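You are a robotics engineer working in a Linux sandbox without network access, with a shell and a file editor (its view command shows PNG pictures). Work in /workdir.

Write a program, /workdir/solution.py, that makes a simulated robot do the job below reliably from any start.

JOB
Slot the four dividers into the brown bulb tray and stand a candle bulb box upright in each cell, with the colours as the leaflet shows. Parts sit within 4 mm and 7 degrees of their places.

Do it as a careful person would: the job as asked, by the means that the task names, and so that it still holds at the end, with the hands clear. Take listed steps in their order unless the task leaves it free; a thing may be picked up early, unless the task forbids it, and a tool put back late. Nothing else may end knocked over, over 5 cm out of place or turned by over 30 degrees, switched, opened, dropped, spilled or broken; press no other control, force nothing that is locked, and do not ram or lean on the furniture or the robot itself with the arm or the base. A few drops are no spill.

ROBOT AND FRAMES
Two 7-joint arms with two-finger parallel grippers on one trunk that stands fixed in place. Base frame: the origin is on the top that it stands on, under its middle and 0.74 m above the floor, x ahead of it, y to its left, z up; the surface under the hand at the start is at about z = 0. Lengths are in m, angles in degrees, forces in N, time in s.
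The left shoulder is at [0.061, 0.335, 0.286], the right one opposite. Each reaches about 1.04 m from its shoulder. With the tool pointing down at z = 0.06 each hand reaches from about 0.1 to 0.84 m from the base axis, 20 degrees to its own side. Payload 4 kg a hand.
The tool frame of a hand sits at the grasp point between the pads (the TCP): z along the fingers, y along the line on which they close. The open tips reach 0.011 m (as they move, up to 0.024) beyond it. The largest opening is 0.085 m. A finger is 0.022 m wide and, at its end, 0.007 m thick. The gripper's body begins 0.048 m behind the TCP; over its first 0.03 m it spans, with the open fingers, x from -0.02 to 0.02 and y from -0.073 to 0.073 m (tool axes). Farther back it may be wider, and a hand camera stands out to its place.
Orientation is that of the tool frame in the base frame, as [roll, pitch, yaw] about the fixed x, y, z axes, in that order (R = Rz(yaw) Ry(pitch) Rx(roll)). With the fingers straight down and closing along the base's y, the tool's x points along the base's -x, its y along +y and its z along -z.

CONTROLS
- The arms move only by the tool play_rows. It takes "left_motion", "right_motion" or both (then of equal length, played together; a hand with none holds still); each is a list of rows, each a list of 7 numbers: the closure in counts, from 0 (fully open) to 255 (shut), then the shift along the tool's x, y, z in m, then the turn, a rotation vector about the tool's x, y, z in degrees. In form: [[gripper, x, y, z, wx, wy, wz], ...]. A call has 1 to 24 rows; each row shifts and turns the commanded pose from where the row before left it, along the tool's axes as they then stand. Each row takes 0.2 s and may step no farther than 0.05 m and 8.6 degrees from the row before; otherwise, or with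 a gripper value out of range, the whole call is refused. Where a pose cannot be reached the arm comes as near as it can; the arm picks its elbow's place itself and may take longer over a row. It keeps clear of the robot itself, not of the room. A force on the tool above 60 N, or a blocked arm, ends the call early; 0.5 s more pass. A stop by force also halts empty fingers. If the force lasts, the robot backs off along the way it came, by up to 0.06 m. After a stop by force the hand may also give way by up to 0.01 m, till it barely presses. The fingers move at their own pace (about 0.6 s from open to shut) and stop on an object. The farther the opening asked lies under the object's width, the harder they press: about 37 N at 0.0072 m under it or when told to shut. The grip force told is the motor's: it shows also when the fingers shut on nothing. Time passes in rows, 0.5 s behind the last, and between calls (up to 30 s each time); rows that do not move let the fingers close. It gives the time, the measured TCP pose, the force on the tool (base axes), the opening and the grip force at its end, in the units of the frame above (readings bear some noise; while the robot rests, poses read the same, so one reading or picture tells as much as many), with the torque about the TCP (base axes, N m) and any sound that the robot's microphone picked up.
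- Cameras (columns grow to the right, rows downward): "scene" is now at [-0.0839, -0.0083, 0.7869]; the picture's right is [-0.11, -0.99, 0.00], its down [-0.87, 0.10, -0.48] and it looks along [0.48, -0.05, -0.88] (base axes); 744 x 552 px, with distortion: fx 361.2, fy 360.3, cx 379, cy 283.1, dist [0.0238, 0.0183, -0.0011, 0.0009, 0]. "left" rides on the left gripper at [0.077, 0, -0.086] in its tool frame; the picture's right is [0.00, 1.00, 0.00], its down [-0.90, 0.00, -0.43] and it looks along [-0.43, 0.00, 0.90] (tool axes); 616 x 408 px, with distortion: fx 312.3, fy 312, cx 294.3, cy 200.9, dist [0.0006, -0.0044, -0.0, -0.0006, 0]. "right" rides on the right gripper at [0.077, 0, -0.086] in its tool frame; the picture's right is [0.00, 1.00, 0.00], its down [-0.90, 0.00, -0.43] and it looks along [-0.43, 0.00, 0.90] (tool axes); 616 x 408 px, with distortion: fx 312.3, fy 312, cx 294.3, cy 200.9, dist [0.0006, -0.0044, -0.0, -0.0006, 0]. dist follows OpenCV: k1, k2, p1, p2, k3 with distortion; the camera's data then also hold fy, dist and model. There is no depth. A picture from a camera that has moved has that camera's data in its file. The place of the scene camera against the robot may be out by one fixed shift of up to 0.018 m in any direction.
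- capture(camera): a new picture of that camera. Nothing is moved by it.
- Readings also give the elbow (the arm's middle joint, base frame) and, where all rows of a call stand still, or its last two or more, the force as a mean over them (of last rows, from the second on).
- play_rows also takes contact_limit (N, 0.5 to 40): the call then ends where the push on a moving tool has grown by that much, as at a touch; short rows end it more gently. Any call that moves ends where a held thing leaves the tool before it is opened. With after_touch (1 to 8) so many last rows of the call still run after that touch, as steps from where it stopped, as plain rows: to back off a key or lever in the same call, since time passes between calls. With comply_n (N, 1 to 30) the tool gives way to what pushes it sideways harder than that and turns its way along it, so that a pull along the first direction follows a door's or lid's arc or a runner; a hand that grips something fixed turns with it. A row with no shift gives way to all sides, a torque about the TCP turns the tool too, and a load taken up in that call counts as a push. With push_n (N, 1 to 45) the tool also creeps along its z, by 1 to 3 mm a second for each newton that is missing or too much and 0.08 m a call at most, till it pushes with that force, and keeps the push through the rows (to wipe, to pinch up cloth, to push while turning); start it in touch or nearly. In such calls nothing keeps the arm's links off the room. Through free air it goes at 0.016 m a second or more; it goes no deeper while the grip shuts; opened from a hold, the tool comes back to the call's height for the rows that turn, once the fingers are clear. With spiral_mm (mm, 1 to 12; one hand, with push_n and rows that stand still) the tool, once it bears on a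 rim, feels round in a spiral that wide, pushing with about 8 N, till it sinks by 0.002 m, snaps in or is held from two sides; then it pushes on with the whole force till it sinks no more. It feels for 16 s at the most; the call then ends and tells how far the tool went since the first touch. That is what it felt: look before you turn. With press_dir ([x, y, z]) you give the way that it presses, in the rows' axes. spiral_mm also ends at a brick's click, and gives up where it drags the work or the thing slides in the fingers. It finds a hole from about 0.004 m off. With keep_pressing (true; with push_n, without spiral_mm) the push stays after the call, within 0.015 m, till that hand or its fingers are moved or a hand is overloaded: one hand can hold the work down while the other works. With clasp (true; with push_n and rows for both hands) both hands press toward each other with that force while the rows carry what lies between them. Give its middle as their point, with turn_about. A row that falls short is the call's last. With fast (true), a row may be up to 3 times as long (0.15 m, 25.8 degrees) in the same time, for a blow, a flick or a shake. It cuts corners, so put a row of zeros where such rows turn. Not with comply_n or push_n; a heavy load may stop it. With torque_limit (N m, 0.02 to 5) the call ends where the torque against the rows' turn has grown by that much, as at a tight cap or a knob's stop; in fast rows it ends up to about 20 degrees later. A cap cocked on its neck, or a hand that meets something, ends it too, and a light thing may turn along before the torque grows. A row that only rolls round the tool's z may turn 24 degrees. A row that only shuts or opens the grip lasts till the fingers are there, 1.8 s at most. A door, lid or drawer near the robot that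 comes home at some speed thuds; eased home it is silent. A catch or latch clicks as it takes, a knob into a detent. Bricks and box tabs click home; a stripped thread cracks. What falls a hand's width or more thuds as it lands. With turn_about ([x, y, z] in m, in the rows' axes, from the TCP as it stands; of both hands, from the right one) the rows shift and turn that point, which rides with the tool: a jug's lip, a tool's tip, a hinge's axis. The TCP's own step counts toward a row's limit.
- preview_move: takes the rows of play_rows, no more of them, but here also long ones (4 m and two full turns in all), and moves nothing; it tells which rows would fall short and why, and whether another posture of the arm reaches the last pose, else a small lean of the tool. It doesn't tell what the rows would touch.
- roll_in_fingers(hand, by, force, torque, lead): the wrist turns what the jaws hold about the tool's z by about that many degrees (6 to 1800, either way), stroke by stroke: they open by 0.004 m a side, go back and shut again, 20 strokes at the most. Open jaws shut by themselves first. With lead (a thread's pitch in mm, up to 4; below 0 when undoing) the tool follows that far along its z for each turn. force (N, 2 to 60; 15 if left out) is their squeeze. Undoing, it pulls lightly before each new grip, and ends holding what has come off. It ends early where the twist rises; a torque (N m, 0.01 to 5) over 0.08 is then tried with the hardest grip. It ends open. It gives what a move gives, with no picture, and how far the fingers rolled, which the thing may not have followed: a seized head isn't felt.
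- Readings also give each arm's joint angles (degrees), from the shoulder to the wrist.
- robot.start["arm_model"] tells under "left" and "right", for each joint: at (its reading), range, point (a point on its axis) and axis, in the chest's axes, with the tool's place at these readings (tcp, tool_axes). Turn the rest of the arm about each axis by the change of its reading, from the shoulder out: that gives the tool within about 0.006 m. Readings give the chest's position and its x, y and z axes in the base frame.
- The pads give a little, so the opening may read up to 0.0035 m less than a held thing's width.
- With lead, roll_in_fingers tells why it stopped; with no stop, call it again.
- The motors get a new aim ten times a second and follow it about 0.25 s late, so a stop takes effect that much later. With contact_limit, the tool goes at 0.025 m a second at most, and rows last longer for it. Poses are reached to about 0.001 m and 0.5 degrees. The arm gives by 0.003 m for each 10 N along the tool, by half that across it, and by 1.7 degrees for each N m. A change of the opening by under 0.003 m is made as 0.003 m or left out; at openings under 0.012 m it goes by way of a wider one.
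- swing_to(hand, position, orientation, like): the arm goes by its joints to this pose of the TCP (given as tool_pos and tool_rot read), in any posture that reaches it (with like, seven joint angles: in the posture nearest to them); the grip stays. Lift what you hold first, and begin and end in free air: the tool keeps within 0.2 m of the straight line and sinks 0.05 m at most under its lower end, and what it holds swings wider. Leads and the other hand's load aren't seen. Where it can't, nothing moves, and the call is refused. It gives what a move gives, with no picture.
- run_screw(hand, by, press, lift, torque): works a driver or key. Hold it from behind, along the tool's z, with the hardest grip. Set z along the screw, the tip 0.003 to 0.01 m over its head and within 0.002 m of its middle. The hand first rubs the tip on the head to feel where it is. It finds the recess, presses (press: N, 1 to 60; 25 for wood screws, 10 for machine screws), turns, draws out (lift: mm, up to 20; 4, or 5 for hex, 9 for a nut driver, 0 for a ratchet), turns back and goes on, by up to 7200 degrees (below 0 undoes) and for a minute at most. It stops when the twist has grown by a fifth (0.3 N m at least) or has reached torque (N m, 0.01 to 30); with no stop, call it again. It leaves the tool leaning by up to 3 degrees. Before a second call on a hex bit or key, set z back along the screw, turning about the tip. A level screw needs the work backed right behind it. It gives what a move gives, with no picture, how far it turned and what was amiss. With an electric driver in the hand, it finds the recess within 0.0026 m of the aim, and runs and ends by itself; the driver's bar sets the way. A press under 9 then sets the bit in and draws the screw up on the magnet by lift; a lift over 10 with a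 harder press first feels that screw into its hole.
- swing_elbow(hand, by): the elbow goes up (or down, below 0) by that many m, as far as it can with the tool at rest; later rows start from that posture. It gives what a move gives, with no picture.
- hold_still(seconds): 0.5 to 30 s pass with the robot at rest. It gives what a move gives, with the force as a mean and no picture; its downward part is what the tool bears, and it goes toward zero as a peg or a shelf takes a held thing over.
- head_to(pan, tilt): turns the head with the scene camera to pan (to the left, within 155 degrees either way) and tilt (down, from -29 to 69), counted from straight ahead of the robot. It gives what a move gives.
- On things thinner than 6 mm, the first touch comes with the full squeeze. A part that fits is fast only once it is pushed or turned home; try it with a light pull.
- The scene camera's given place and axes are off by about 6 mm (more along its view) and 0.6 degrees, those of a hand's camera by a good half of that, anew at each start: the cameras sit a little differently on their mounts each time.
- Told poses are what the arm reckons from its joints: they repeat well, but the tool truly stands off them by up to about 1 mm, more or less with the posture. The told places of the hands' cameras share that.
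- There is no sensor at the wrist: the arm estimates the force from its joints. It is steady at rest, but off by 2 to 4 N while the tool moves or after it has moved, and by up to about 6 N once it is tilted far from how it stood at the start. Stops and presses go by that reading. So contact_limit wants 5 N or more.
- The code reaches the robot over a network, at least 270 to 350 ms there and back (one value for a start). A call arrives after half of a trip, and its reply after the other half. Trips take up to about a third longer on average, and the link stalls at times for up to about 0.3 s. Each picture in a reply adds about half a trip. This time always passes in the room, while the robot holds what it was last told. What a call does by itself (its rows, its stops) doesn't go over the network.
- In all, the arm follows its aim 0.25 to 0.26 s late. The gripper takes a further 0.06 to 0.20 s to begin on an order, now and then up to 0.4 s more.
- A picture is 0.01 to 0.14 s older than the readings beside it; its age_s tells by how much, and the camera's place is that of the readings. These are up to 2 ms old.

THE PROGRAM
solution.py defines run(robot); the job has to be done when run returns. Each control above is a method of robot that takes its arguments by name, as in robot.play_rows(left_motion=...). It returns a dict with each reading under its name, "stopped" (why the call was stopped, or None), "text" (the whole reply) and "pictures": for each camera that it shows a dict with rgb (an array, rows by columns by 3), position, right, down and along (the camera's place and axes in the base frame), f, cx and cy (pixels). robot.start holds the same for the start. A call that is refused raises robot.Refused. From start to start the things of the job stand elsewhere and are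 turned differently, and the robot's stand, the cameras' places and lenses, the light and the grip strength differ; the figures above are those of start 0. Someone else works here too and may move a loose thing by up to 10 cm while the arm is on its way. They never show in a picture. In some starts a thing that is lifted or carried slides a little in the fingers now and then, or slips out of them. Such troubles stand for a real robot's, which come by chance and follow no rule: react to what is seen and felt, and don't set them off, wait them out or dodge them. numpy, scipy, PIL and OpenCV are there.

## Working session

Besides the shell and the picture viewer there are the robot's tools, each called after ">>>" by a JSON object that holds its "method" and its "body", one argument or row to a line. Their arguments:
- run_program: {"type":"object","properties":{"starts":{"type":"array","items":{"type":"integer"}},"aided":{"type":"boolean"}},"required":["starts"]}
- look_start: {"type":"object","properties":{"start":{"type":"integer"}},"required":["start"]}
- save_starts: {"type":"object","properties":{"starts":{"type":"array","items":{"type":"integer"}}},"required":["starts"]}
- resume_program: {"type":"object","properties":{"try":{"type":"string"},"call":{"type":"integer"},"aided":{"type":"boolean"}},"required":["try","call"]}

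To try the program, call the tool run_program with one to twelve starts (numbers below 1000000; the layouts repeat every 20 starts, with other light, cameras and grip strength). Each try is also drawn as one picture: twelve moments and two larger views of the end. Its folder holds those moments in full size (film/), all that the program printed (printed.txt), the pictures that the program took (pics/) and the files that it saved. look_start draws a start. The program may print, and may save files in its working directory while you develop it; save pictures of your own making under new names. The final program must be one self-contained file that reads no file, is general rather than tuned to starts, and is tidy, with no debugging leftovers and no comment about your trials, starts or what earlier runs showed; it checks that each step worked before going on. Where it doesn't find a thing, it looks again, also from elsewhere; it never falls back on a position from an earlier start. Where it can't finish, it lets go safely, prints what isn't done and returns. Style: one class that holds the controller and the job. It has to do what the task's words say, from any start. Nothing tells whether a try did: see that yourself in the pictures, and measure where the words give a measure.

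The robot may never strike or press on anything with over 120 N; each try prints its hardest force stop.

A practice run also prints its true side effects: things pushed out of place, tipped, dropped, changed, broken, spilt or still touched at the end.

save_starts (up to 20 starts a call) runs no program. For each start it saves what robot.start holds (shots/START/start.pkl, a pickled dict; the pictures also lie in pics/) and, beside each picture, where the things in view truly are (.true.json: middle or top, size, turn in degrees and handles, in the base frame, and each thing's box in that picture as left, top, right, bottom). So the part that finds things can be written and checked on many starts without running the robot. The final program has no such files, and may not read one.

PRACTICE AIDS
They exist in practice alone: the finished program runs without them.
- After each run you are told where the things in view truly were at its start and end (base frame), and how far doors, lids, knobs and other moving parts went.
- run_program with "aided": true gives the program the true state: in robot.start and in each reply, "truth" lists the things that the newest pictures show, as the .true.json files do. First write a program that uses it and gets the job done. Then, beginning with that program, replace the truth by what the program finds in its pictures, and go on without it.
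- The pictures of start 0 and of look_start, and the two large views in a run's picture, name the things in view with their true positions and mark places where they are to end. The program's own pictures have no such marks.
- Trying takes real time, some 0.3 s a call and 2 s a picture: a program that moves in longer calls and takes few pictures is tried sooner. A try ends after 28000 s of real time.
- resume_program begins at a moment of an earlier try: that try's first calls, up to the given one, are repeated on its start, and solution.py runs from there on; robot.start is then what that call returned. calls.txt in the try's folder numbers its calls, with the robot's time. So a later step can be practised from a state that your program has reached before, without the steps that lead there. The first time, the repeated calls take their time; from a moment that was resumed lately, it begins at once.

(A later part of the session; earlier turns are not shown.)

```bash
cd /workdir; cat src/50_handle.py src/55_dividers.py
```

```text
    # ------------------------------------------------------------------ picking up and setting down

    def plan_grasp(self, hand, choices, opening, fits_on=lambda grasp: True):
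        """The best way to take a thing, or None. A choice is (extra cost, thing, grasp in its frame)."""
        if not self.load[self.other(hand)]:
            self.park(self.other(hand))
        self.grip(hand, opening)
        best = None
        for extra, group in itertools.groupby(sorted(choices, key=lambda c: c[0]), lambda c: c[0]):
            if best and extra > best.cost:
                break
            plans = [best]
            for _, thing, grasp in group:
                goal = thing.pose @ grasp
                load = Record(in_hand=inverse(grasp), size=thing.size)
                away = -goal[:3, 2] if is_tilted(thing) else UP
                plan = self.plan(hand, [shifted(goal, 0.1 * away), goal], opening, ignore=[thing])
                if thing.kind in COLOURS and (plan is None or plan.gap < 0.01):
                    hover = shifted(goal, 0.04 * UP - 0.09 * goal[:3, 2])
                    if self.plan(hand, [hover, shifted(goal, 0.03 * UP)], opening, load, [thing]):
                        plan = self.plan(hand, [hover, goal], opening, ignore=[thing]) or plan
                if plan and fits_on(grasp):
                    plan.cost, plan.thing, plan.grasp = plan.cost + extra, thing, grasp
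                    plans.append(plan)
            best = self.best_plan(plans)
        return best

    def pick_up(self, plan, locate, close):
        """Takes a thing, looking at it twice on the way down in case it has been moved."""
        hand, thing, views = plan.hand, plan.thing, []
        opening, retreat = self.opening[hand], plan.path[0][:3, 3] - plan.path[1][:3, 3]
        self.swing(plan)
        try:
            for share in (0.45, 0.0):
                if locate:
                    views.append(self.look(hand))
                    locate(thing, views)
                goal = thing.pose @ plan.grasp
                if not self.way_is_clear(hand, [shifted(goal, share * retreat), goal], [thing]):
                    raise Trouble("something is in the hand's way")
                self.move_fully(hand, shifted(goal, share * retreat), step=0.015, contact_limit=8)
            close(hand, thing)
        except Trouble:
            self.grip(hand, opening)
            self.move(hand, plan.path[0])
            raise
        thing.in_hand = inverse(self.tool(hand)) @ thing.pose
        thing.in_hand[1, 3] = 0
        self.forget(thing)
        self.load[hand] = thing
        self.move_fully(hand, shifted(self.aim[hand], 0.03 * UP), shifted(goal, retreat + 0.025 * UP))

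    def plan_drop_off(self, hand, in_hand, targets, opening, ignore, short=0.0):
        """Plans for lowering a held thing to each of the targets, or to some way short of them."""
        plans = []
        for target in targets:
            goal = target @ inverse(in_hand)
            plan = self.plan(hand, [shifted(goal, 0.115 * UP), shifted(goal, short * UP)], opening, ignore=ignore)
            if plan:
                plan.target = target
                plans.append(plan)
        return plans

    def carry_over(self, hand, targets, ignore, short=0.0):
        """Swings the load to above the target that suits the arm best; gives that target."""
        load = self.load[hand]
        self.park(self.other(hand))
        plan = self.best_plan(self.plan_drop_off(hand, load.in_hand, targets, self.opening[hand], ignore, short))
        if plan is None:
            raise Trouble(f"the {hand} hand has no clear way for what it holds")
        self.swing(plan)
        return plan.target

    def lower(self, hand, target, short=-0.003):
        """Lowers the load until it touches; gives how far above the target it then is."""
        goal = target @ inverse(self.load[hand].in_hand)
        self.move(hand, shifted(goal, short * UP), step=0.01, contact_limit=7)
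        return self.tool(hand)[2, 3] - goal[2, 3]

    def let_go(self, hand, target, opening):
        """Opens the fingers and lifts them clear; gives the thing, now standing at the target."""
        thing, self.load[hand] = self.load[hand], None
        thing.pose = target
        self.grip(hand, opening)
        self.move_fully(hand, shifted(self.aim[hand], 0.07 * UP))
        return thing

    def free_targets(self, next_hand, rest, size):
        """Resting poses on the bench with room all round, the handiest for the next hand first."""
        around_tray = np.abs(apply(inverse(self.tray), BENCH)[..., :2] - WORK_AREA[0]) < WORK_AREA[1]
        free = self.open_bench(BENCH) & (self.unseen < 0.35) & around_tray.all(2)
        for frame, block in [*blocks_of(self.boxes), (self.rack, RACK)]:
            free &= (np.abs(apply(inverse(frame), BENCH))[..., :2] > block[:2] / 2 + 0.01).any(2)
        targets = np.array([shifted(turned, spot) for turned in (upright(0, 0, 0, yaw) @ rest for yaw in ALL_ROUND)
                            for spot in BENCH[free]]).reshape(-1, 4, 4)
        outline = np.vstack([CORNERS * size * [share, 1, 1] for share in (1, 0.6, 0.2)])
        points = outline @ targets[:, :2, :3].swapaxes(1, 2) + targets[:, None, :2, 3]
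        room = spatial.KDTree(BENCH[~free, :2]).query(points)[0].min(1)

        def distance(point):
            return np.linalg.norm(targets[:, :2, 3] - point[:2], axis=1)

        score = (np.minimum(room, 0.08) - 0.05 * distance(self.tray[:3, 3])
                 - 0.2 * np.abs(distance(self.arms[next_hand].shoulder) - 0.33))
        return [targets[index] for index in np.argsort(-score) if room[index] > 0.018]

    def set_aside(self, hand):
        """Stands the held box, or lays the pinched divider flat, on a free spot; gives that spot."""
        load = self.load[hand]
        is_box = load.kind in COLOURS
        rest, short = (np.eye(4), 0.0) if is_box else (pose(turn=(np.pi / 2 - slope_of(load) / 2, 0, 0)), 0.025)
        rest[2, 3] = np.abs(rest[2, :3]) @ load.size / 2
        reachable = (target for target in self.free_targets("right" if is_box else hand, rest, load.size)[:1500]
                     if self.plan_drop_off(hand, load.in_hand, [target], self.opening[hand], [], short))
        target = self.carry_over(hand, list(itertools.islice(reachable, 20)), [], short)
        if is_box:
            self.measure_hold(self.look(hand), load)
        self.move_fully(hand, shifted(target @ inverse(load.in_hand), (short + 0.03) * UP), contact_limit=10)
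        if self.lower(hand, target) > short + 0.012:
            self.unseen[np.linalg.norm(BENCH - target[:3, 3], axis=2) < 0.1] = 1
            raise Trouble(f"something is in the way of the {load.kind} part")
        self.let_go(hand, target, min(self.opening[hand] + 0.018, FULL_OPENING))
        self.boxes += [load] * is_box
        return target[:3, 3] * [1, 1, 0]

    def refit_tray(self, views):
        """Corrects the tray's pose, since it has some play on its board; gives the change."""
        held = [(self.tool(hand) @ load.in_hand, load.size + 0.004) for hand, load in self.load.items() if load]
        before = self.tray
        for shape in (MOUNTED_TRAY_SHAPE, TRAY_SHAPE):
            found = fit(views, shape, self.tray, (0.001, 0.001, 0, 0, 0, 0.005), self.screens("tray") + held)
            if found.support > 0.5 and found.count > 8 and apart(found.pose, before) < 0.003 * len(views):
                self.tray = found.pose
        return self.tray @ inverse(before)

    # ------------------------------------------------------------------ checking what is in the tray

    def tray_views(self, hands):
        """Two slanting views of the tray's top from opposite sides, by whichever hand gets there."""
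        middle, views = apply(self.tray, TRAY[2] * UP), []
        for side in (-45, 135):
            for spread, hand in itertools.product((15, 60), hands):
                with contextlib.suppress(Trouble):
                    facings = np.radians(side + spread * np.linspace(-1, 1, 5))
                    views.append(self.look_at(hand, middle, 0.2, facings, (15, 5)))
                    break
        if not views:
            raise Trouble("neither hand gets a view of the tray")
        self.refit_tray(views)
        return views

    def reach_over_tray(self, hands, goals, opening):
        """Swings a hand to above one of the goals; gives the hand and that goal."""
        for hand in hands:
            self.park(self.other(hand))
            self.grip(hand, opening)
            plan = self.best_plan(self.plan(hand, [shifted(goal, 0.07 * UP), goal], opening,
                                            ignore=["tray", *self.seated.values()]) for goal in goals)
            if plan:
                self.swing(plan)
                return hand, plan.path[1]
        raise Trouble("neither hand gets over the tray")

    def check_seated(self, hands, places, views=None):
        """Looks at parts in the tray, and pushes home those that stand proud."""
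        never_seen = set(places)
        for pushes_left in (2, 1, 0):
            views = views or self.tray_views(hands)
            rises = {place: (self.divider_rise if place in SLOTS else self.box_rise)(views, place) for place in places}
            never_seen &= {place for place in places if rises[place] is None}
            amiss = [place for place in places if rises[place] is None or np.max(rises[place]) > 0.003]
            if not amiss:
                return
            for place in amiss if pushes_left else ():
                (self.straighten_divider if place in SLOTS else self.press_box)(hands, place, rises[place])
            views = None
        for place in never_seen:
            del self.seated[place]
        raise Trouble(f"a part in the tray {'is missing' if never_seen else 'is not seated'} ({amiss[0]})")

    # ------------------------------------------------------------------ the dividers

    def slot_pose(self, slot):
        kind, place = SLOTS[slot]
        return self.tray @ upright(0, place * PITCH[1], TRAY_FLOOR + DIVIDER_HEIGHT / 2, np.pi / 2 * (kind == "long"))

    def locate_in_rack(self, divider, views):
        """Checks that the rack has stayed, and corrects a divider's pose by the flutes on its top."""
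        rack = fit(views[-1:], RACK_SHAPE, self.rack, (0.002, 0.002, 0, 0, 0, 0.02), self.screens())
        top = fit(views[-1:], DIVIDER_SHAPES[divider.kind].top, divider.pose, (0, 0.0015, 0, 0, 0, 0.015))
        if rack.support < 0.3 or apart(rack.pose, self.rack) > 0.004 or top.support < 0.4:
            raise Trouble(f"the {divider.kind} divider is no longer where it was")
        divider.pose = upright(*apply(top.pose, (0, 0, 0.01)) - 0.01 * UP, heading(top.pose))

    def grip_divider(self, hand, divider):
        if not CARD / 2 < self.grip(hand, 0) < 2 * CARD:
            raise Trouble(f"the fingers did not close on the {divider.kind} divider")

    @staticmethod
    def divider_grasp(facing, lean):
        """A grasp on the faces over the divider's middle, where it hangs straight even if it slides."""
        height = DIVIDER_HEIGHT / 2 - CARD_GRIP + 0.008 * np.cos(lean) + 0.011 * abs(np.sin(lean))
        return tool_down(height * UP, facing, lean) @ pose((0.008 - tip_reach(CARD)) * UP)

    def insert_divider(self, hand, target, short):
        """Lowers the held divider to some way short of a target; where it is held up, it tries beside."""
        for along, across in ((0, 0), (0, 1.2), (0, -1.2), (2.5, 0), (-2.5, 0), (5, 0), (-5, 0)):
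            tried = target @ pose((along / 1000, across / 1000, 0))
            self.move_fully(hand, shifted(tried @ inverse(self.load[hand].in_hand), 0.075 * UP))
            if self.lower(hand, tried, short) < max(short + 0.003, 0.014):
                return self.let_go(hand, target, 0.014)
            self.move_fully(hand, shifted(self.aim[hand], 0.02 * UP))
        raise Trouble(f"the {self.load[hand].kind} divider does not go in")

    def face_grasps(self, dividers):
        return [(abs(lean) / 10, divider, self.divider_grasp(facing, np.radians(lean)))
                for divider in dividers for facing in (0, np.pi) for lean in (0, 15, -15, 25, -25, 35, -35)]

    def take_divider(self, kind, fits_on):
        """Takes a divider by its faces, a fallen one before any that stands; gives the hand."""
        if not any(divider.kind == kind for divider in self.dividers):
            self.find_rack("left")
        if not any(divider.kind == kind for divider in self.dividers):
            self.find_fallen("left", self.overview())
        dividers = [divider for divider in self.dividers if divider.kind == kind]
        for divider in filter(is_tilted, dividers):
            hand = self.recover(divider)
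            if hand:
                return hand
        choices = self.face_grasps([divider for divider in dividers if not is_tilted(divider)])
        for hand in HANDS:
            plan = self.plan_grasp(hand, choices, 0.02, lambda grasp: fits_on(hand, grasp))
            if plan:
                self.pick_up(plan, self.locate_in_rack, self.grip_divider)
                return hand
        raise Trouble(f"no {kind} divider can be taken")

    def slot_divider(self, slot):
        """Takes a divider and slots it into the tray."""
        kind = SLOTS[slot][0]
        targets = [self.slot_pose(slot) @ upright(0, 0, 0, turn) for turn in (0, np.pi)]
        ignore = ["tray", *self.seated.values()]
        # The fingers stop just above the long divider; a short one drops the rest of the way.
        short = CARD_GRIP + 0.0015 if kind == "short" else -0.003
        hand = self.take_divider(
            kind, lambda hand, grasp: self.plan_drop_off(hand, inverse(grasp), targets, 0.014, ignore, short))
        target = self.carry_over(hand, targets, ignore, short)
        target = self.refit_tray([self.look(hand)]) @ target
        self.seated[slot] = self.insert_divider(hand, target, short)

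    def return_divider(self, hand):
        """Puts the held divider into a free slot of the rack."""
        free = [self.rack_pose(slot) @ upright(0, 0, 0, turn) for slot in RACK_SLOTS for turn in (0, np.pi)
                if all(apart(self.rack_pose(slot), other.pose) > 0.035 for other in self.dividers)]
        self.dividers.append(self.insert_divider(hand, self.carry_over(hand, free, ["rack"]), -0.003))

    def divider_rise(self, views, slot):
        """How far each end of a divider is above its place, or None if it is not there."""
        shape, place = DIVIDER_SHAPES[SLOTS[slot][0]], self.slot_pose(slot)
        starts = [place @ pose(rise * UP, (0, slope * rise / shape.size[0], 0))
                  for rise, slope in ((0, 0), (0.008, 0), (0.016, 0), (0.024, 0), (0.012, 2), (0.012, -2))]
        found = max((fit(views, shape.top, start, (0, 0.0013, 0.003, 0, 0.03, 0.02)) for start in starts),
                    key=lambda found: found.support)
        if found.support < 0.4 or apart(found.pose, place) > 0.005:
            return None
        return found.pose[2, 3] - place[2, 3] + found.pose[2, 0] * shape.size[0] * np.array([-0.5, 0.5])

    def straighten_divider(self, hands, slot, rise):
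        """Pinches a divider near its high end, which brings it into line, and pushes it down."""
        if rise is None:
            return
        length = self.seated[slot].size[0]
        along = (1.5 if SLOTS[slot][0] == "long" else 0.5) * PITCH[1] * np.sign(rise[1] - rise[0])
        height = np.interp(along, (-length / 2, length / 2), rise)
        goals = [self.slot_pose(slot) @ pose((along, 0, height + 0.007)) @ self.divider_grasp(facing, lean)
                 for facing in (0, np.pi) for lean in (0, 0.2, -0.2)]
        hand, goal = self.reach_over_tray(hands, goals, 0.016)
        if not self.move(hand, goal, step=0.01, contact_limit=7):
            self.grip(hand, 0)
            self.move(hand, shifted(goal, -(height + 0.003) * UP), step=0.005, contact_limit=10)
            self.grip(hand, 0.016)
        self.move_fully(hand, shifted(goal, 0.07 * UP))
```

```bash
cd /workdir; cat src/57_fallen.py src/60_boxes.py; cat dev/logger.py; cat dev/h_drop3.py; cat dev/f1.py
```

```text
    # ------------------------------------------------------------------ a fallen divider

    def locate_fallen(self, divider, views):
        found = fit(views, DIVIDER_SHAPES[divider.kind], divider.pose, (0.0015, 0.0015, 0.0015, 0.03, 0.02, 0.02),
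                    self.screens(divider))
        if found.support < 0.35:
            raise Trouble(f"the {divider.kind} divider is no longer where it was")
        divider.pose = found.pose

    def pinch(self, hand, divider):
        """Feels down to what a divider lies on and closes lightly; if that misses, it tries beside.

        A divider that is taken askew may rise between the fingers until they hold its faces.
        """
        start, opening = self.aim[hand], self.opening[hand]
        across = np.abs(start[:3, 1] @ divider.pose[:3, :3])
        width = across @ divider.size
        for aside in (0, 0.0015, -0.0015):
            if self.move(hand, start @ pose((0, aside, 0)), start @ pose((0, aside, 0.013)),
                         step=0.001, contact_limit=5):
                self.move(hand, self.aim[hand] @ pose((tip_reach(opening) - tip_reach(width) + 0.0005) * UP))
            for gap in [*np.arange(width - 0.004, 0.01, -0.004), 0][:None if across[1] > 0.3 else 1]:
                if self.grip(hand, gap) > gap + 0.001 and self.readings[f"{hand}_grasp_force"] > 5:
                    return
            self.grip(hand, opening)
            self.move_fully(hand, start)
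        raise Trouble("the fingers did not close on the fallen divider")

    @staticmethod
    def is_awkward(grasp):
        """Whether a pinch is askew, or keeps the other hand from the divider's top edge."""
        return abs(grasp[1, 1]) > 0.3 or grasp[2, 2] < -0.2 or grasp[2, 0] > 0.5

    def plan_pinch(self, hand, divider):
        """A plan to take a short divider by its ends, or the long one across its width near one end."""
        onto_face, skew = pose(turn=[(0, 1, 0), (0, 0, -1), (-1, 0, 0)]), 0.0
        holds = [onto_face @ upright(0, 0, 0, turn) for turn in (0, np.pi)]
        if divider.kind == "long":
            if divider.pose[2, 3] < RACK[2]:
                # Only upright fingers get at an edge that lies on the bench.
                skew = slope_of(divider)
            holds = [pose((along, 0, 0), (skew, 0, 0)) @ hold @ upright(0, 0, 0, np.pi / 2)
                     for hold in holds for along in (-0.073, 0.073)]
        opening = min(np.abs(holds[0][:3, 1]) @ divider.size + 0.01, FULL_OPENING)
        back = tip_reach(opening) + 0.004 - abs(np.sin(skew)) * DIVIDER_HEIGHT / 2
        choices = []
        for hold, lean, sign in itertools.product(holds, (0, 0.15, 0.35, 0.55, 0.75), (1, -1)):
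            grasp = hold @ pose(turn=(0, sign * lean, 0)) @ pose(-(back + 0.01 * lean) * UP)
            choices.append((4 * lean + 6 * self.is_awkward(grasp), divider, grasp))
        return self.plan_grasp(hand, choices, opening)

    def recover(self, divider):
        """Gets a fallen divider into a hand by its faces; gives that hand, or None."""
        for _ in range(2):
            plan = self.plan_pinch("left", divider) or self.plan_pinch("right", divider)
            if plan is None:
                break
            self.pick_up(plan, self.locate_fallen, self.pinch)
            self.dividers = []
            if not self.is_awkward(plan.grasp):
                return self.hand_over(plan.hand)
            divider = self.inspect_fallen(plan.hand, self.set_aside(plan.hand))
        return None

    def hand_over(self, giver):
        """Holds a pinched divider out to the other hand, which takes it by its faces; gives that hand."""
        taker, held = self.other(giver), self.load[giver]

        def take_over(hand, divider):
            self.grip_divider(hand, divider)
            self.load[giver] = None
            self.grip(giver, FULL_OPENING)
            self.move_fully(giver, self.aim[giver] @ pose(-0.07 * UP))

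        tilt = np.arctan2(-held.in_hand[2, 1], -held.in_hand[2, 2]) / 2
        for place in MEETING_PLACES:
            goal = upright(*place, np.pi * (giver == "right")) @ pose(turn=(tilt, 0, 0))
            plan = self.best_plan([self.plan(giver, [goal @ inverse(held.in_hand)], self.opening[giver], held)])
            if plan:
                self.swing(plan)
                offered = Record(kind=held.kind, pose=self.tool(giver) @ held.in_hand, size=held.size)
                self.locate_fallen(offered, [self.look(giver)])
                plan = self.plan_grasp(taker, self.face_grasps([offered]), 0.02)
            if plan:
                self.pick_up(plan, None, take_over)
                return taker
        raise Trouble("the hands find no place to meet")

    # ------------------------------------------------------------------ the boxes

    def cell_pose(self, cell):
        row, column = cell
        return self.tray @ pose(((0.5 - row) * PITCH[0], (column - 1.5) * PITCH[1], TRAY_FLOOR + BOX[2] / 2))

    def free_turns(self, cell):
        """The turns of a box at which the fingers on its sides keep clear of the neighbouring boxes."""
        row, column = cell
        across = (1 - row, column) not in self.seated
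        along = not any((row, column + side) in self.seated for side in (-1, 1))
        return [0, np.pi] * along + [np.pi / 2, -np.pi / 2] * across

    def locate_box(self, box, views):
        expected = box.pose
        self.note_boxes(views[-1])
        found = fit_box(views[-1], box.kind, expected[:3, 3], self.screens(box))
        turn = wrapped(heading(found.pose) - heading(expected), np.pi / 2)
        if found.support < 0.45 or found.filled < 0.5:
            self.forget(box)
        if found.support < 0.45 or found.filled < 0.5 or apart(found.pose, expected) > (0.02, 0.004)[len(views) - 1]:
            raise Trouble(f"the {box.kind} box is no longer where it was")
        start = upright(*found.pose[:3, 3], heading(expected) + turn)
        box.pose = fit(views, BOX_SHAPE, start, (0.001, 0.001, 0, 0, 0, 0.02), self.screens(box)).pose

    def grip_box(self, hand, box):
        """Closes the fingers until they hold the box firmly, well short of crushing it."""
        for attempt in range(4):
            if attempt:
                self.grip(hand, BOX[0] + 0.006)
            self.grip(hand, BOX[0] - 0.0008 - self.squeeze[hand])
            force = self.readings[f"{hand}_grasp_force"]
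            if force < 2 or 9.5 < force < 14.5:
                break
            self.squeeze[hand] = np.clip(self.squeeze[hand] * 12 / force, 0.0015, self.squeeze[hand] + 0.0015)
        if force < 7:
            raise Trouble(f"the fingers did not close on the {box.kind} box")

    def take_box(self, boxes, depth):
        """Takes one of the boxes by its top; gives the hand and whether it holds it straight from above."""
        choices = [(abs(lean) / 25 + 3 * (lean != 0), box, tool_down((0, 0, BOX[2] / 2 + 0.012 - depth), facing,
                                                                    np.radians(lean)) @ pose((0, 0, -0.0118)))
                   for box in boxes for facing in ALL_ROUND[::2] for lean in (0, 12, 24, 32, 40, 52, 65, -24, -40)]
        for hand in ("right", "left"):
            plan = self.plan_grasp(hand, choices, 0.056)
            if plan:
                self.pick_up(plan, self.locate_box, self.grip_box)
                box = self.load[hand]
                box.in_hand = box.in_hand @ upright(0, 0, 0, np.arctan2(-plan.grasp[0, 1], plan.grasp[1, 1]))
                return hand, plan.grasp[2, 2] < -0.99
        return None, False

    def measure_hold(self, view, box):
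        """Finds how the box sits in the fingers, since it may have slid."""
        found = max((fit([view], SQUEEZED_BOX_SHAPE, shifted(view.carrier @ box.in_hand, -sunk * UP),
                         (0.002, 0.0007, 0.004, 0.008, 0.03, 0.008)) for sunk in (0, 0.006, 0.012)),
                    key=lambda found: found.support)
        if found.support > 0.45:
            box.in_hand = inverse(view.carrier) @ found.pose

    def enter_cell(self, hand, target, sides):
        """Dips one lower corner of the box into its cell, nudges that corner out to the walls, and
        straightens the box as it goes down. Backs out and gives False if it is held up."""
        side = np.round(target[:3, :3].T @ self.tray[:3, :3] @ np.r_[sides, 0])
        corner, tilt = (side - UP) * BOX / 2, np.cross(UP, side * 0.005 / BOX)
        path = [target @ pose(corner - side * inset + (TRAY[2] - TRAY_FLOOR - depth) * UP, tilt * tilted)
                @ pose(-corner) @ inverse(self.load[hand].in_hand)
                for inset, depth, tilted in ((0, -0.052, 0), (0, -0.036, 0), (0.0025, -0.008, 1), (0.0025, 0.002, 1),
                                             (-0.0012, 0.0045, 1), (-0.0002, 0.013, 1), (0, 0.025, 0))]
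        if not (self.move(hand, *path[:3], step=0.005, contact_limit=7)
                or self.move(hand, *path[3:], step=0.002, contact_limit=10)):
            return True
        self.move_fully(hand, *[point for point in path[::-1] if point[2, 3] > self.tool(hand)[2, 3]], step=0.005)
        return False

    def stand_box(self, cell):
        """Takes a box of the cell's colour and stands it in the cell."""
        colour, turns = self.pattern[cell], self.free_turns(cell)
        depth = 0.028 if turns else 0.018
        for _ in range(3):
            self.search_bench()
            hand, straight = self.take_box([box for box in self.boxes if box.kind == colour], depth)
            if hand is None:
                raise Trouble(f"no {colour} box can be taken")
            if straight and hand == "right":
                break
            self.set_aside(hand)
        else:
            raise Trouble(f"no {colour} box can be taken from above")
        targets = [self.cell_pose(cell) @ upright(0, 0, 0, turn) for turn in turns or ALL_ROUND[::2]]
        target = self.carry_over(hand, targets, ["tray", *self.seated.values()], 0 if turns else depth)
        row, column = cell
        inward = -1 if column == 3 else 1
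        for sides in ((1 - 2 * row, inward), (1 - 2 * row, -inward), (2 * row - 1, inward), (2 * row - 1, -inward)):
            view = self.look(hand)
            self.measure_hold(view, self.load[hand])
            target = self.refit_tray([view]) @ target
            if self.enter_cell(hand, target, sides):
                tips = apply(inverse(self.load[hand].in_hand), tip_reach(BOX[0]) * UP)[2]
                self.lower(hand, target, -0.003 if turns else BOX[2] / 2 - tips + 0.002)
                self.seated[cell] = self.let_go(hand, target, BOX[0] + 0.008)
                return self.check_seated(HANDS[::-1], [cell], [self.look(hand)])
        raise Trouble(f"the {colour} box does not go into its cell")

    def box_rise(self, views, cell):
        """How far a box stands above the floor of its cell, or None if it is not there."""
        box, place = self.seated[cell], self.cell_pose(cell)
        found = max((fit(views, BOX_SHAPE, shifted(place, rise * UP), (0.0015, 0.0015, 0.005, 0, 0, 0.02),
                         self.screens(box)) for rise in (0, 0.012, 0.024)), key=lambda found: found.support)
        top = apply(found.pose, LATTICE[7::8] * (BOX - [0.008, 0.008, 0]))
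        coloured = max(sample(view.colours[box.kind], project(view, top)[None]).mean() for view in views)
        if found.support < 0.3 or coloured < 0.4 or apart(found.pose, place) > 0.005:
            return None
        return found.pose[2, 3] - place[2, 3]

    def press_box(self, hands, cell, _):
        """Pushes gently with the shut fingers on the top of a box."""
        goals = [self.cell_pose(cell) @ tool_down(BOX[2] / 2 * UP, facing, lean) @ pose((0.002 - tip_reach(0)) * UP)
                 for facing in ALL_ROUND[::2] for lean in (0, 0.2)]
        hand, goal = self.reach_over_tray(hands, goals, 0)
        self.move(hand, goal, step=0.01, contact_limit=12)
        self.move_fully(hand, shifted(goal, 0.07 * UP))


# ---- development wrapper: logs pictures, truth and steps
import pickle, time, traceback, functools, inspect
np.set_printoptions(suppress=True,linewidth=200,precision=2)
SAY=open('say.txt','w'); real_print=print
def print(*a,**k):
    if 'file' not in k: real_print('>>>',*a,file=SAY,flush=True); a=[str(x)[:130] for x in a]
    real_print(*a,**k)
class Dev(BulbTrayJob):
    log=[]; truth=[]; depth=0
    def say(s,*a): print('%6.1f'%s.readings['clock'],*a,file=SAY,flush=True)
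    def look(s,camera):
        cap=s.robot.capture; got={}
        def spy(camera): r=cap(camera=camera); got.update(r); return r
        real=s.robot; s.robot=Record(capture=spy,Refused=real.Refused)
        try: v=super().look(camera)
        finally: s.robot=real
        p=dict(got['pictures'][camera]); p['rgb']=cv2.imencode('.png',p['rgb'])[1]; s.truth=got.get('truth',[]); v.truth=s.truth; v.n=len(s.log)
        tag=' '.join(f.function for f in inspect.stack()[1:4] if f.function not in('wrap','look_at','overview','persist'))
        state=pickle.dumps({k:getattr(s,k) for k in ('mounts','tray','rack','leaflet','boxes','dividers','seated','load','pattern','wall','unseen','casts')})
        s.log.append(dict(tag=tag,cam=camera,pic=p,truth=s.truth,state=state,read={k:v for k,v in s.readings.items() if k not in('pictures','truth')}))
        return v
    def off(s,P,name,period=np.pi,frame=None):
        T=[t for t in s.truth if name in t['name']]
        if not T: return 'no truth'
        t=min(T,key=lambda t:np.linalg.norm(P[:3,3]-t['centre'])); d=P[:3,3]-t['centre']
        if frame is not None: d=frame[:3,:3].T@d
        return '%s yaw %.1f tilt %.1f/%s'%((d*1000).round(1),np.degrees(wrapped(heading(P)-np.radians(t['yaw']),period)),np.degrees(np.arccos(min(1,P[2,2]))),t['tilt'])
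    def calibrate_hand(s,h):
        V=super().calibrate_hand(h); s.say('cal',h,len(V),'tray',s.off(s.tray@pose((0,0,0.04)),'brown bulb tray',np.pi/2),'mount',((s.mounts[h]-CAMERA_MOUNT)[:3,3]*1000).round(1)); return V
    def read_leaflet(s,v): super().read_leaflet(v); s.say('pattern',''.join(s.pattern[c][0] for c in CELLS),'boxes',len(s.boxes))
    def search_bench(s):
        n=len(s.log); super().search_bench()
        if len(s.log)>n: s.say('searched',len(s.log)-n,'missing',dict(s.missing_boxes()),'boxes',len(s.boxes))
    def find_dividers(s,*a):
        super().find_dividers(*a); s.say('rack',s.off(s.rack@pose((0,0,.013)),'rack',np.pi/2),[(d.kind,s.off(d.pose,' divider',frame=d.pose)) for d in s.dividers])
    def pick_up(s,plan,*a):
        try: super().pick_up(plan,*a)
        finally: s.say(' pick',plan.hand,plan.thing.kind,plan.thing.pose[:2,3].round(2),'lean %.0f gap %.3f'%(np.degrees(np.arccos(-plan.grasp[2,2].clip(-1,1))),plan.gap),s.off(plan.thing.pose,plan.thing.kind+' ',np.pi/2,plan.thing.pose@plan.grasp),'F',s.readings[plan.hand+'_grasp_force'],'#',len(s.log)-1)
    def measure_hold(s,view,box):
        a=view.carrier@box.in_hand; super().measure_hold(view,box); b=view.carrier@box.in_hand
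        s.say('   hold was',s.off(a,box.kind+' c',np.pi/2,a),'now',s.off(b,box.kind+' c',np.pi/2,a),'#',view.n)
    def refit_tray(s,views):
        view=views[-1]; held=s.load[view.camera]; c=super().refit_tray(views); s.say('   tray',s.off(s.tray@pose((0,0,0.04)),'brown bulb tray',np.pi/2),'kept' if np.allclose(c,np.eye(4)) else '',*(['card',s.off(view.carrier@held.in_hand,held.kind+' d',np.pi,view.carrier@held.in_hand)] if held and held.kind not in COLOURS else [])); return c
    def lower(s,hand,target,*a):
        r=super().lower(hand,target,*a)
        if r>max(a[0] if a else 0,0)+0.003: s.say('   lowered to',round(r*1000,1))
        return r
    def enter_cell(s,*a):
        r=super().enter_cell(*a)
        if not r: s.say('   BLOCKED',a[2])
        return r
    def move(s,hand,*p,**o):
        r=super().move(hand,*p,**o)
        if r and (o.get('contact_limit')!=7 or 'force on the tool' not in r): s.say('   stop',r[:90],s.tool(hand)[:3,3],s.readings[hand+'_ft_force'])
        return r
    def take_reply(s,hand,reply,aim):
        h=[l for l in reply['text'].split('\n') if 'heard' in l]
        if h: s.say('HEARD',h)
        if 'left the tool' in (reply['stopped'] or ''): s.say('SLIPPED',reply['stopped'][:40],reply[hand+'_tool_pos'],'from',s.load[hand] and s.load[hand].pose[:3,3].round(3))
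        return super().take_reply(hand,reply,aim)
    def press_box(s,*a): s.say('   PRESS',a[1]); super().press_box(*a)
    def straighten_divider(s,*a): s.say('   STRAIGHTEN',a[1]); super().straighten_divider(*a)
    def divider_rise(s,views,slot):
        e=super().divider_rise(views,slot); s.say('   check',slot,e if e is None else (e*1000).round(1),s.off(s.slot_pose(slot),' divider')); return e
    def box_rise(s,views,cell):
        view=views[-1]; e=super().box_rise(views,cell); s.say('   check',cell,e if e is None else round(e*1000,1),s.off(s.cell_pose(cell),'bulb box',np.pi/2),'#',view.n); return e
#HOOKS
def run(robot):
    j=Dev(robot); t=time.process_time()
    try: j.work()
    finally: pickle.dump(j.log,open('log.pkl','wb')); print('cpu',round(time.process_time()-t),'pictures',len(j.log),'clock',j.readings['clock'])
    dropped=set(); rng=None
    def take_divider(s,kind,f):
        n=len(s.seated); hand=super().take_divider(kind,f)
        if s.rng is None: Dev.rng=np.random.default_rng(int(abs(s.tray[1,3])*1e7))
        d=s.load[hand]; r=s.rng; y=apply(inverse(s.rack),d.pose[:3,3])[1]
        if kind in s.dropped or abs(y)<0.05 or d.pose[2,3]>0.1: return hand
        s.dropped.add(kind); o=np.sign(y); flip=s.rack[:3,:3].T@d.pose[:3,:3]
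        def at(y,z,t): return s.rack@pose((0,o*y,z),(-o*t,0,0))@pose(DIVIDER_HEIGHT/2*UP,flip)@inverse(d.in_hand)
        if r.random()<0.5: s.move(hand,at(0.069,0.09,0.2),at(0.069,0.03,0.2))
        else: s.move(hand,at(0.112,0.09,-0.25),at(0.112,0.004,-0.25))
        s.load[hand]=None; s.grip(hand,0.014); s.move(hand,s.aim[hand]@pose(-0.08*UP)); s.look(hand)
        s.say('NOTE drop',kind,[(apply(inverse(s.rack),t['centre']).round(3).tolist(),t['tilt']) for t in s.truth if ' divider' in t['name'] and t['tilt']>3])
        raise Trouble('DROPPED')
    def inspect_fallen(s,*a):
        try: d=super().inspect_fallen(*a)
        except Trouble as t: s.say('  inspect',t,a[1].round(2),'#',len(s.log)-1); raise
        s.say('  inspect',d.kind,round(float(d.score),2),s.off(d.pose,' divider')); return d
    def locate_fallen(s,d,V):
        try: super().locate_fallen(d,V)
        finally: s.say('   locate',s.off(d.pose,' divider',frame=d.pose),'#',V[-1].n)
    def pinch(s,hand,d):
        w=np.abs(s.aim[hand][:3,1]@d.pose[:3,:3])@d.size
        try: super().pinch(hand,d)
        finally: s.say('   pinch %.4f'%w,s.opening[hand],s.readings[hand+'_grasp_force'],'tip z %.4f'%apply(s.tool(hand),tip_reach(w)*UP)[2])
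    def read_leaflet(s,v): s.pattern={}
    def fill_cells(s): s.overview()
exec(open('/workdir/dev/off.py').read())
import os,time
R={}
for d in sorted(glob.glob('/workdir/runs/01[1-4]*')+glob.glob('/workdir/runs/02[0-2]*')):
    if os.path.exists(d+'/log.pkl'): R[num(os.path.basename(d))%20]=os.path.basename(d)
for lay in eval(sys.argv[1]):
    if lay not in R: print(lay,'none'); continue
    r=R[lay]; L=logs.load(r); k=[k for k,e in enumerate(L) if e['tag'].startswith('pick_up')][0]
    s,v=restore(r,k,L); s.swing=fake_swing(s); s.grip=lambda h,o:s.opening.__setitem__(h,o); s.dividers=[]; o=[]
    for name,hand,nxt,rest,size,ih,op,short in (
        ('box','right','right',pose(BOX[2]/2*UP),BOX,inverse(tool_down((0,0,0.034),0,0.5)@pose((0,0,-0.0118))),0.038,0),
        ('long','left','left',pose(0.009*UP,(np.pi/2-0.3,0,0)),DIVIDER_SHAPES['long'].size,inverse(pose((0.073,0,0),(0.6,0,0))@pose(turn=[(0, 1, 0), (0, 0, -1), (-1, 0, 0)])@upright(0,0,0,np.pi/2)@pose(-0.008*UP)),0.01,0.025),
        ('short','left','left',pose(0.002*UP,(np.pi/2,0,0)),DIVIDER_SHAPES['short'].size,inverse(pose(turn=[(0, 1, 0), (0, 0, -1), (-1, 0, 0)])@pose(-0.013*UP)),0.082,0.025)):
        for h in HANDS: s.opening[h]=0.02; s.park(h)
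        t=time.time(); s.opening[hand]=op; T=list(itertools.islice((x for x in s.free_targets(nxt,rest,size)[:1500] if s.plan_drop_off(hand,ih,[x],op,[],short)),20))
        p=s.best_plan(s.plan_drop_off(hand,ih,T,op,[],short)); res='X'
        if p:
            res=str(p.target[:2,3].round(2))
            if name=='box':
                b=Record(kind='blue',pose=p.target,size=BOX); s.boxes.append(b)
                q=s.plan_grasp('right',[(0,b,tool_down((0,0,0.034),f)@pose((0,0,-0.0118))) for f in ALL_ROUND[::2]],0.056); s.boxes.pop()
            else:
                f=Record(kind=name,size=size,pose=upright(*p.target[:2,3],0.0015,heading(p.target))@pose(turn=(np.pi/2,0,0))); q=s.plan_pinch('left',f)
            res+=' ->%s'%(q and '%.0f%s'%(q.gap*1000,'A' if name!='box' and s.is_awkward(q.grasp) else ''))
        o.append('%s %d %s %.1fs'%(name,len(T),res,time.time()-t))
    print(lay,s.tray[:2,3].round(2),*o,sep=' | ',flush=True)
```

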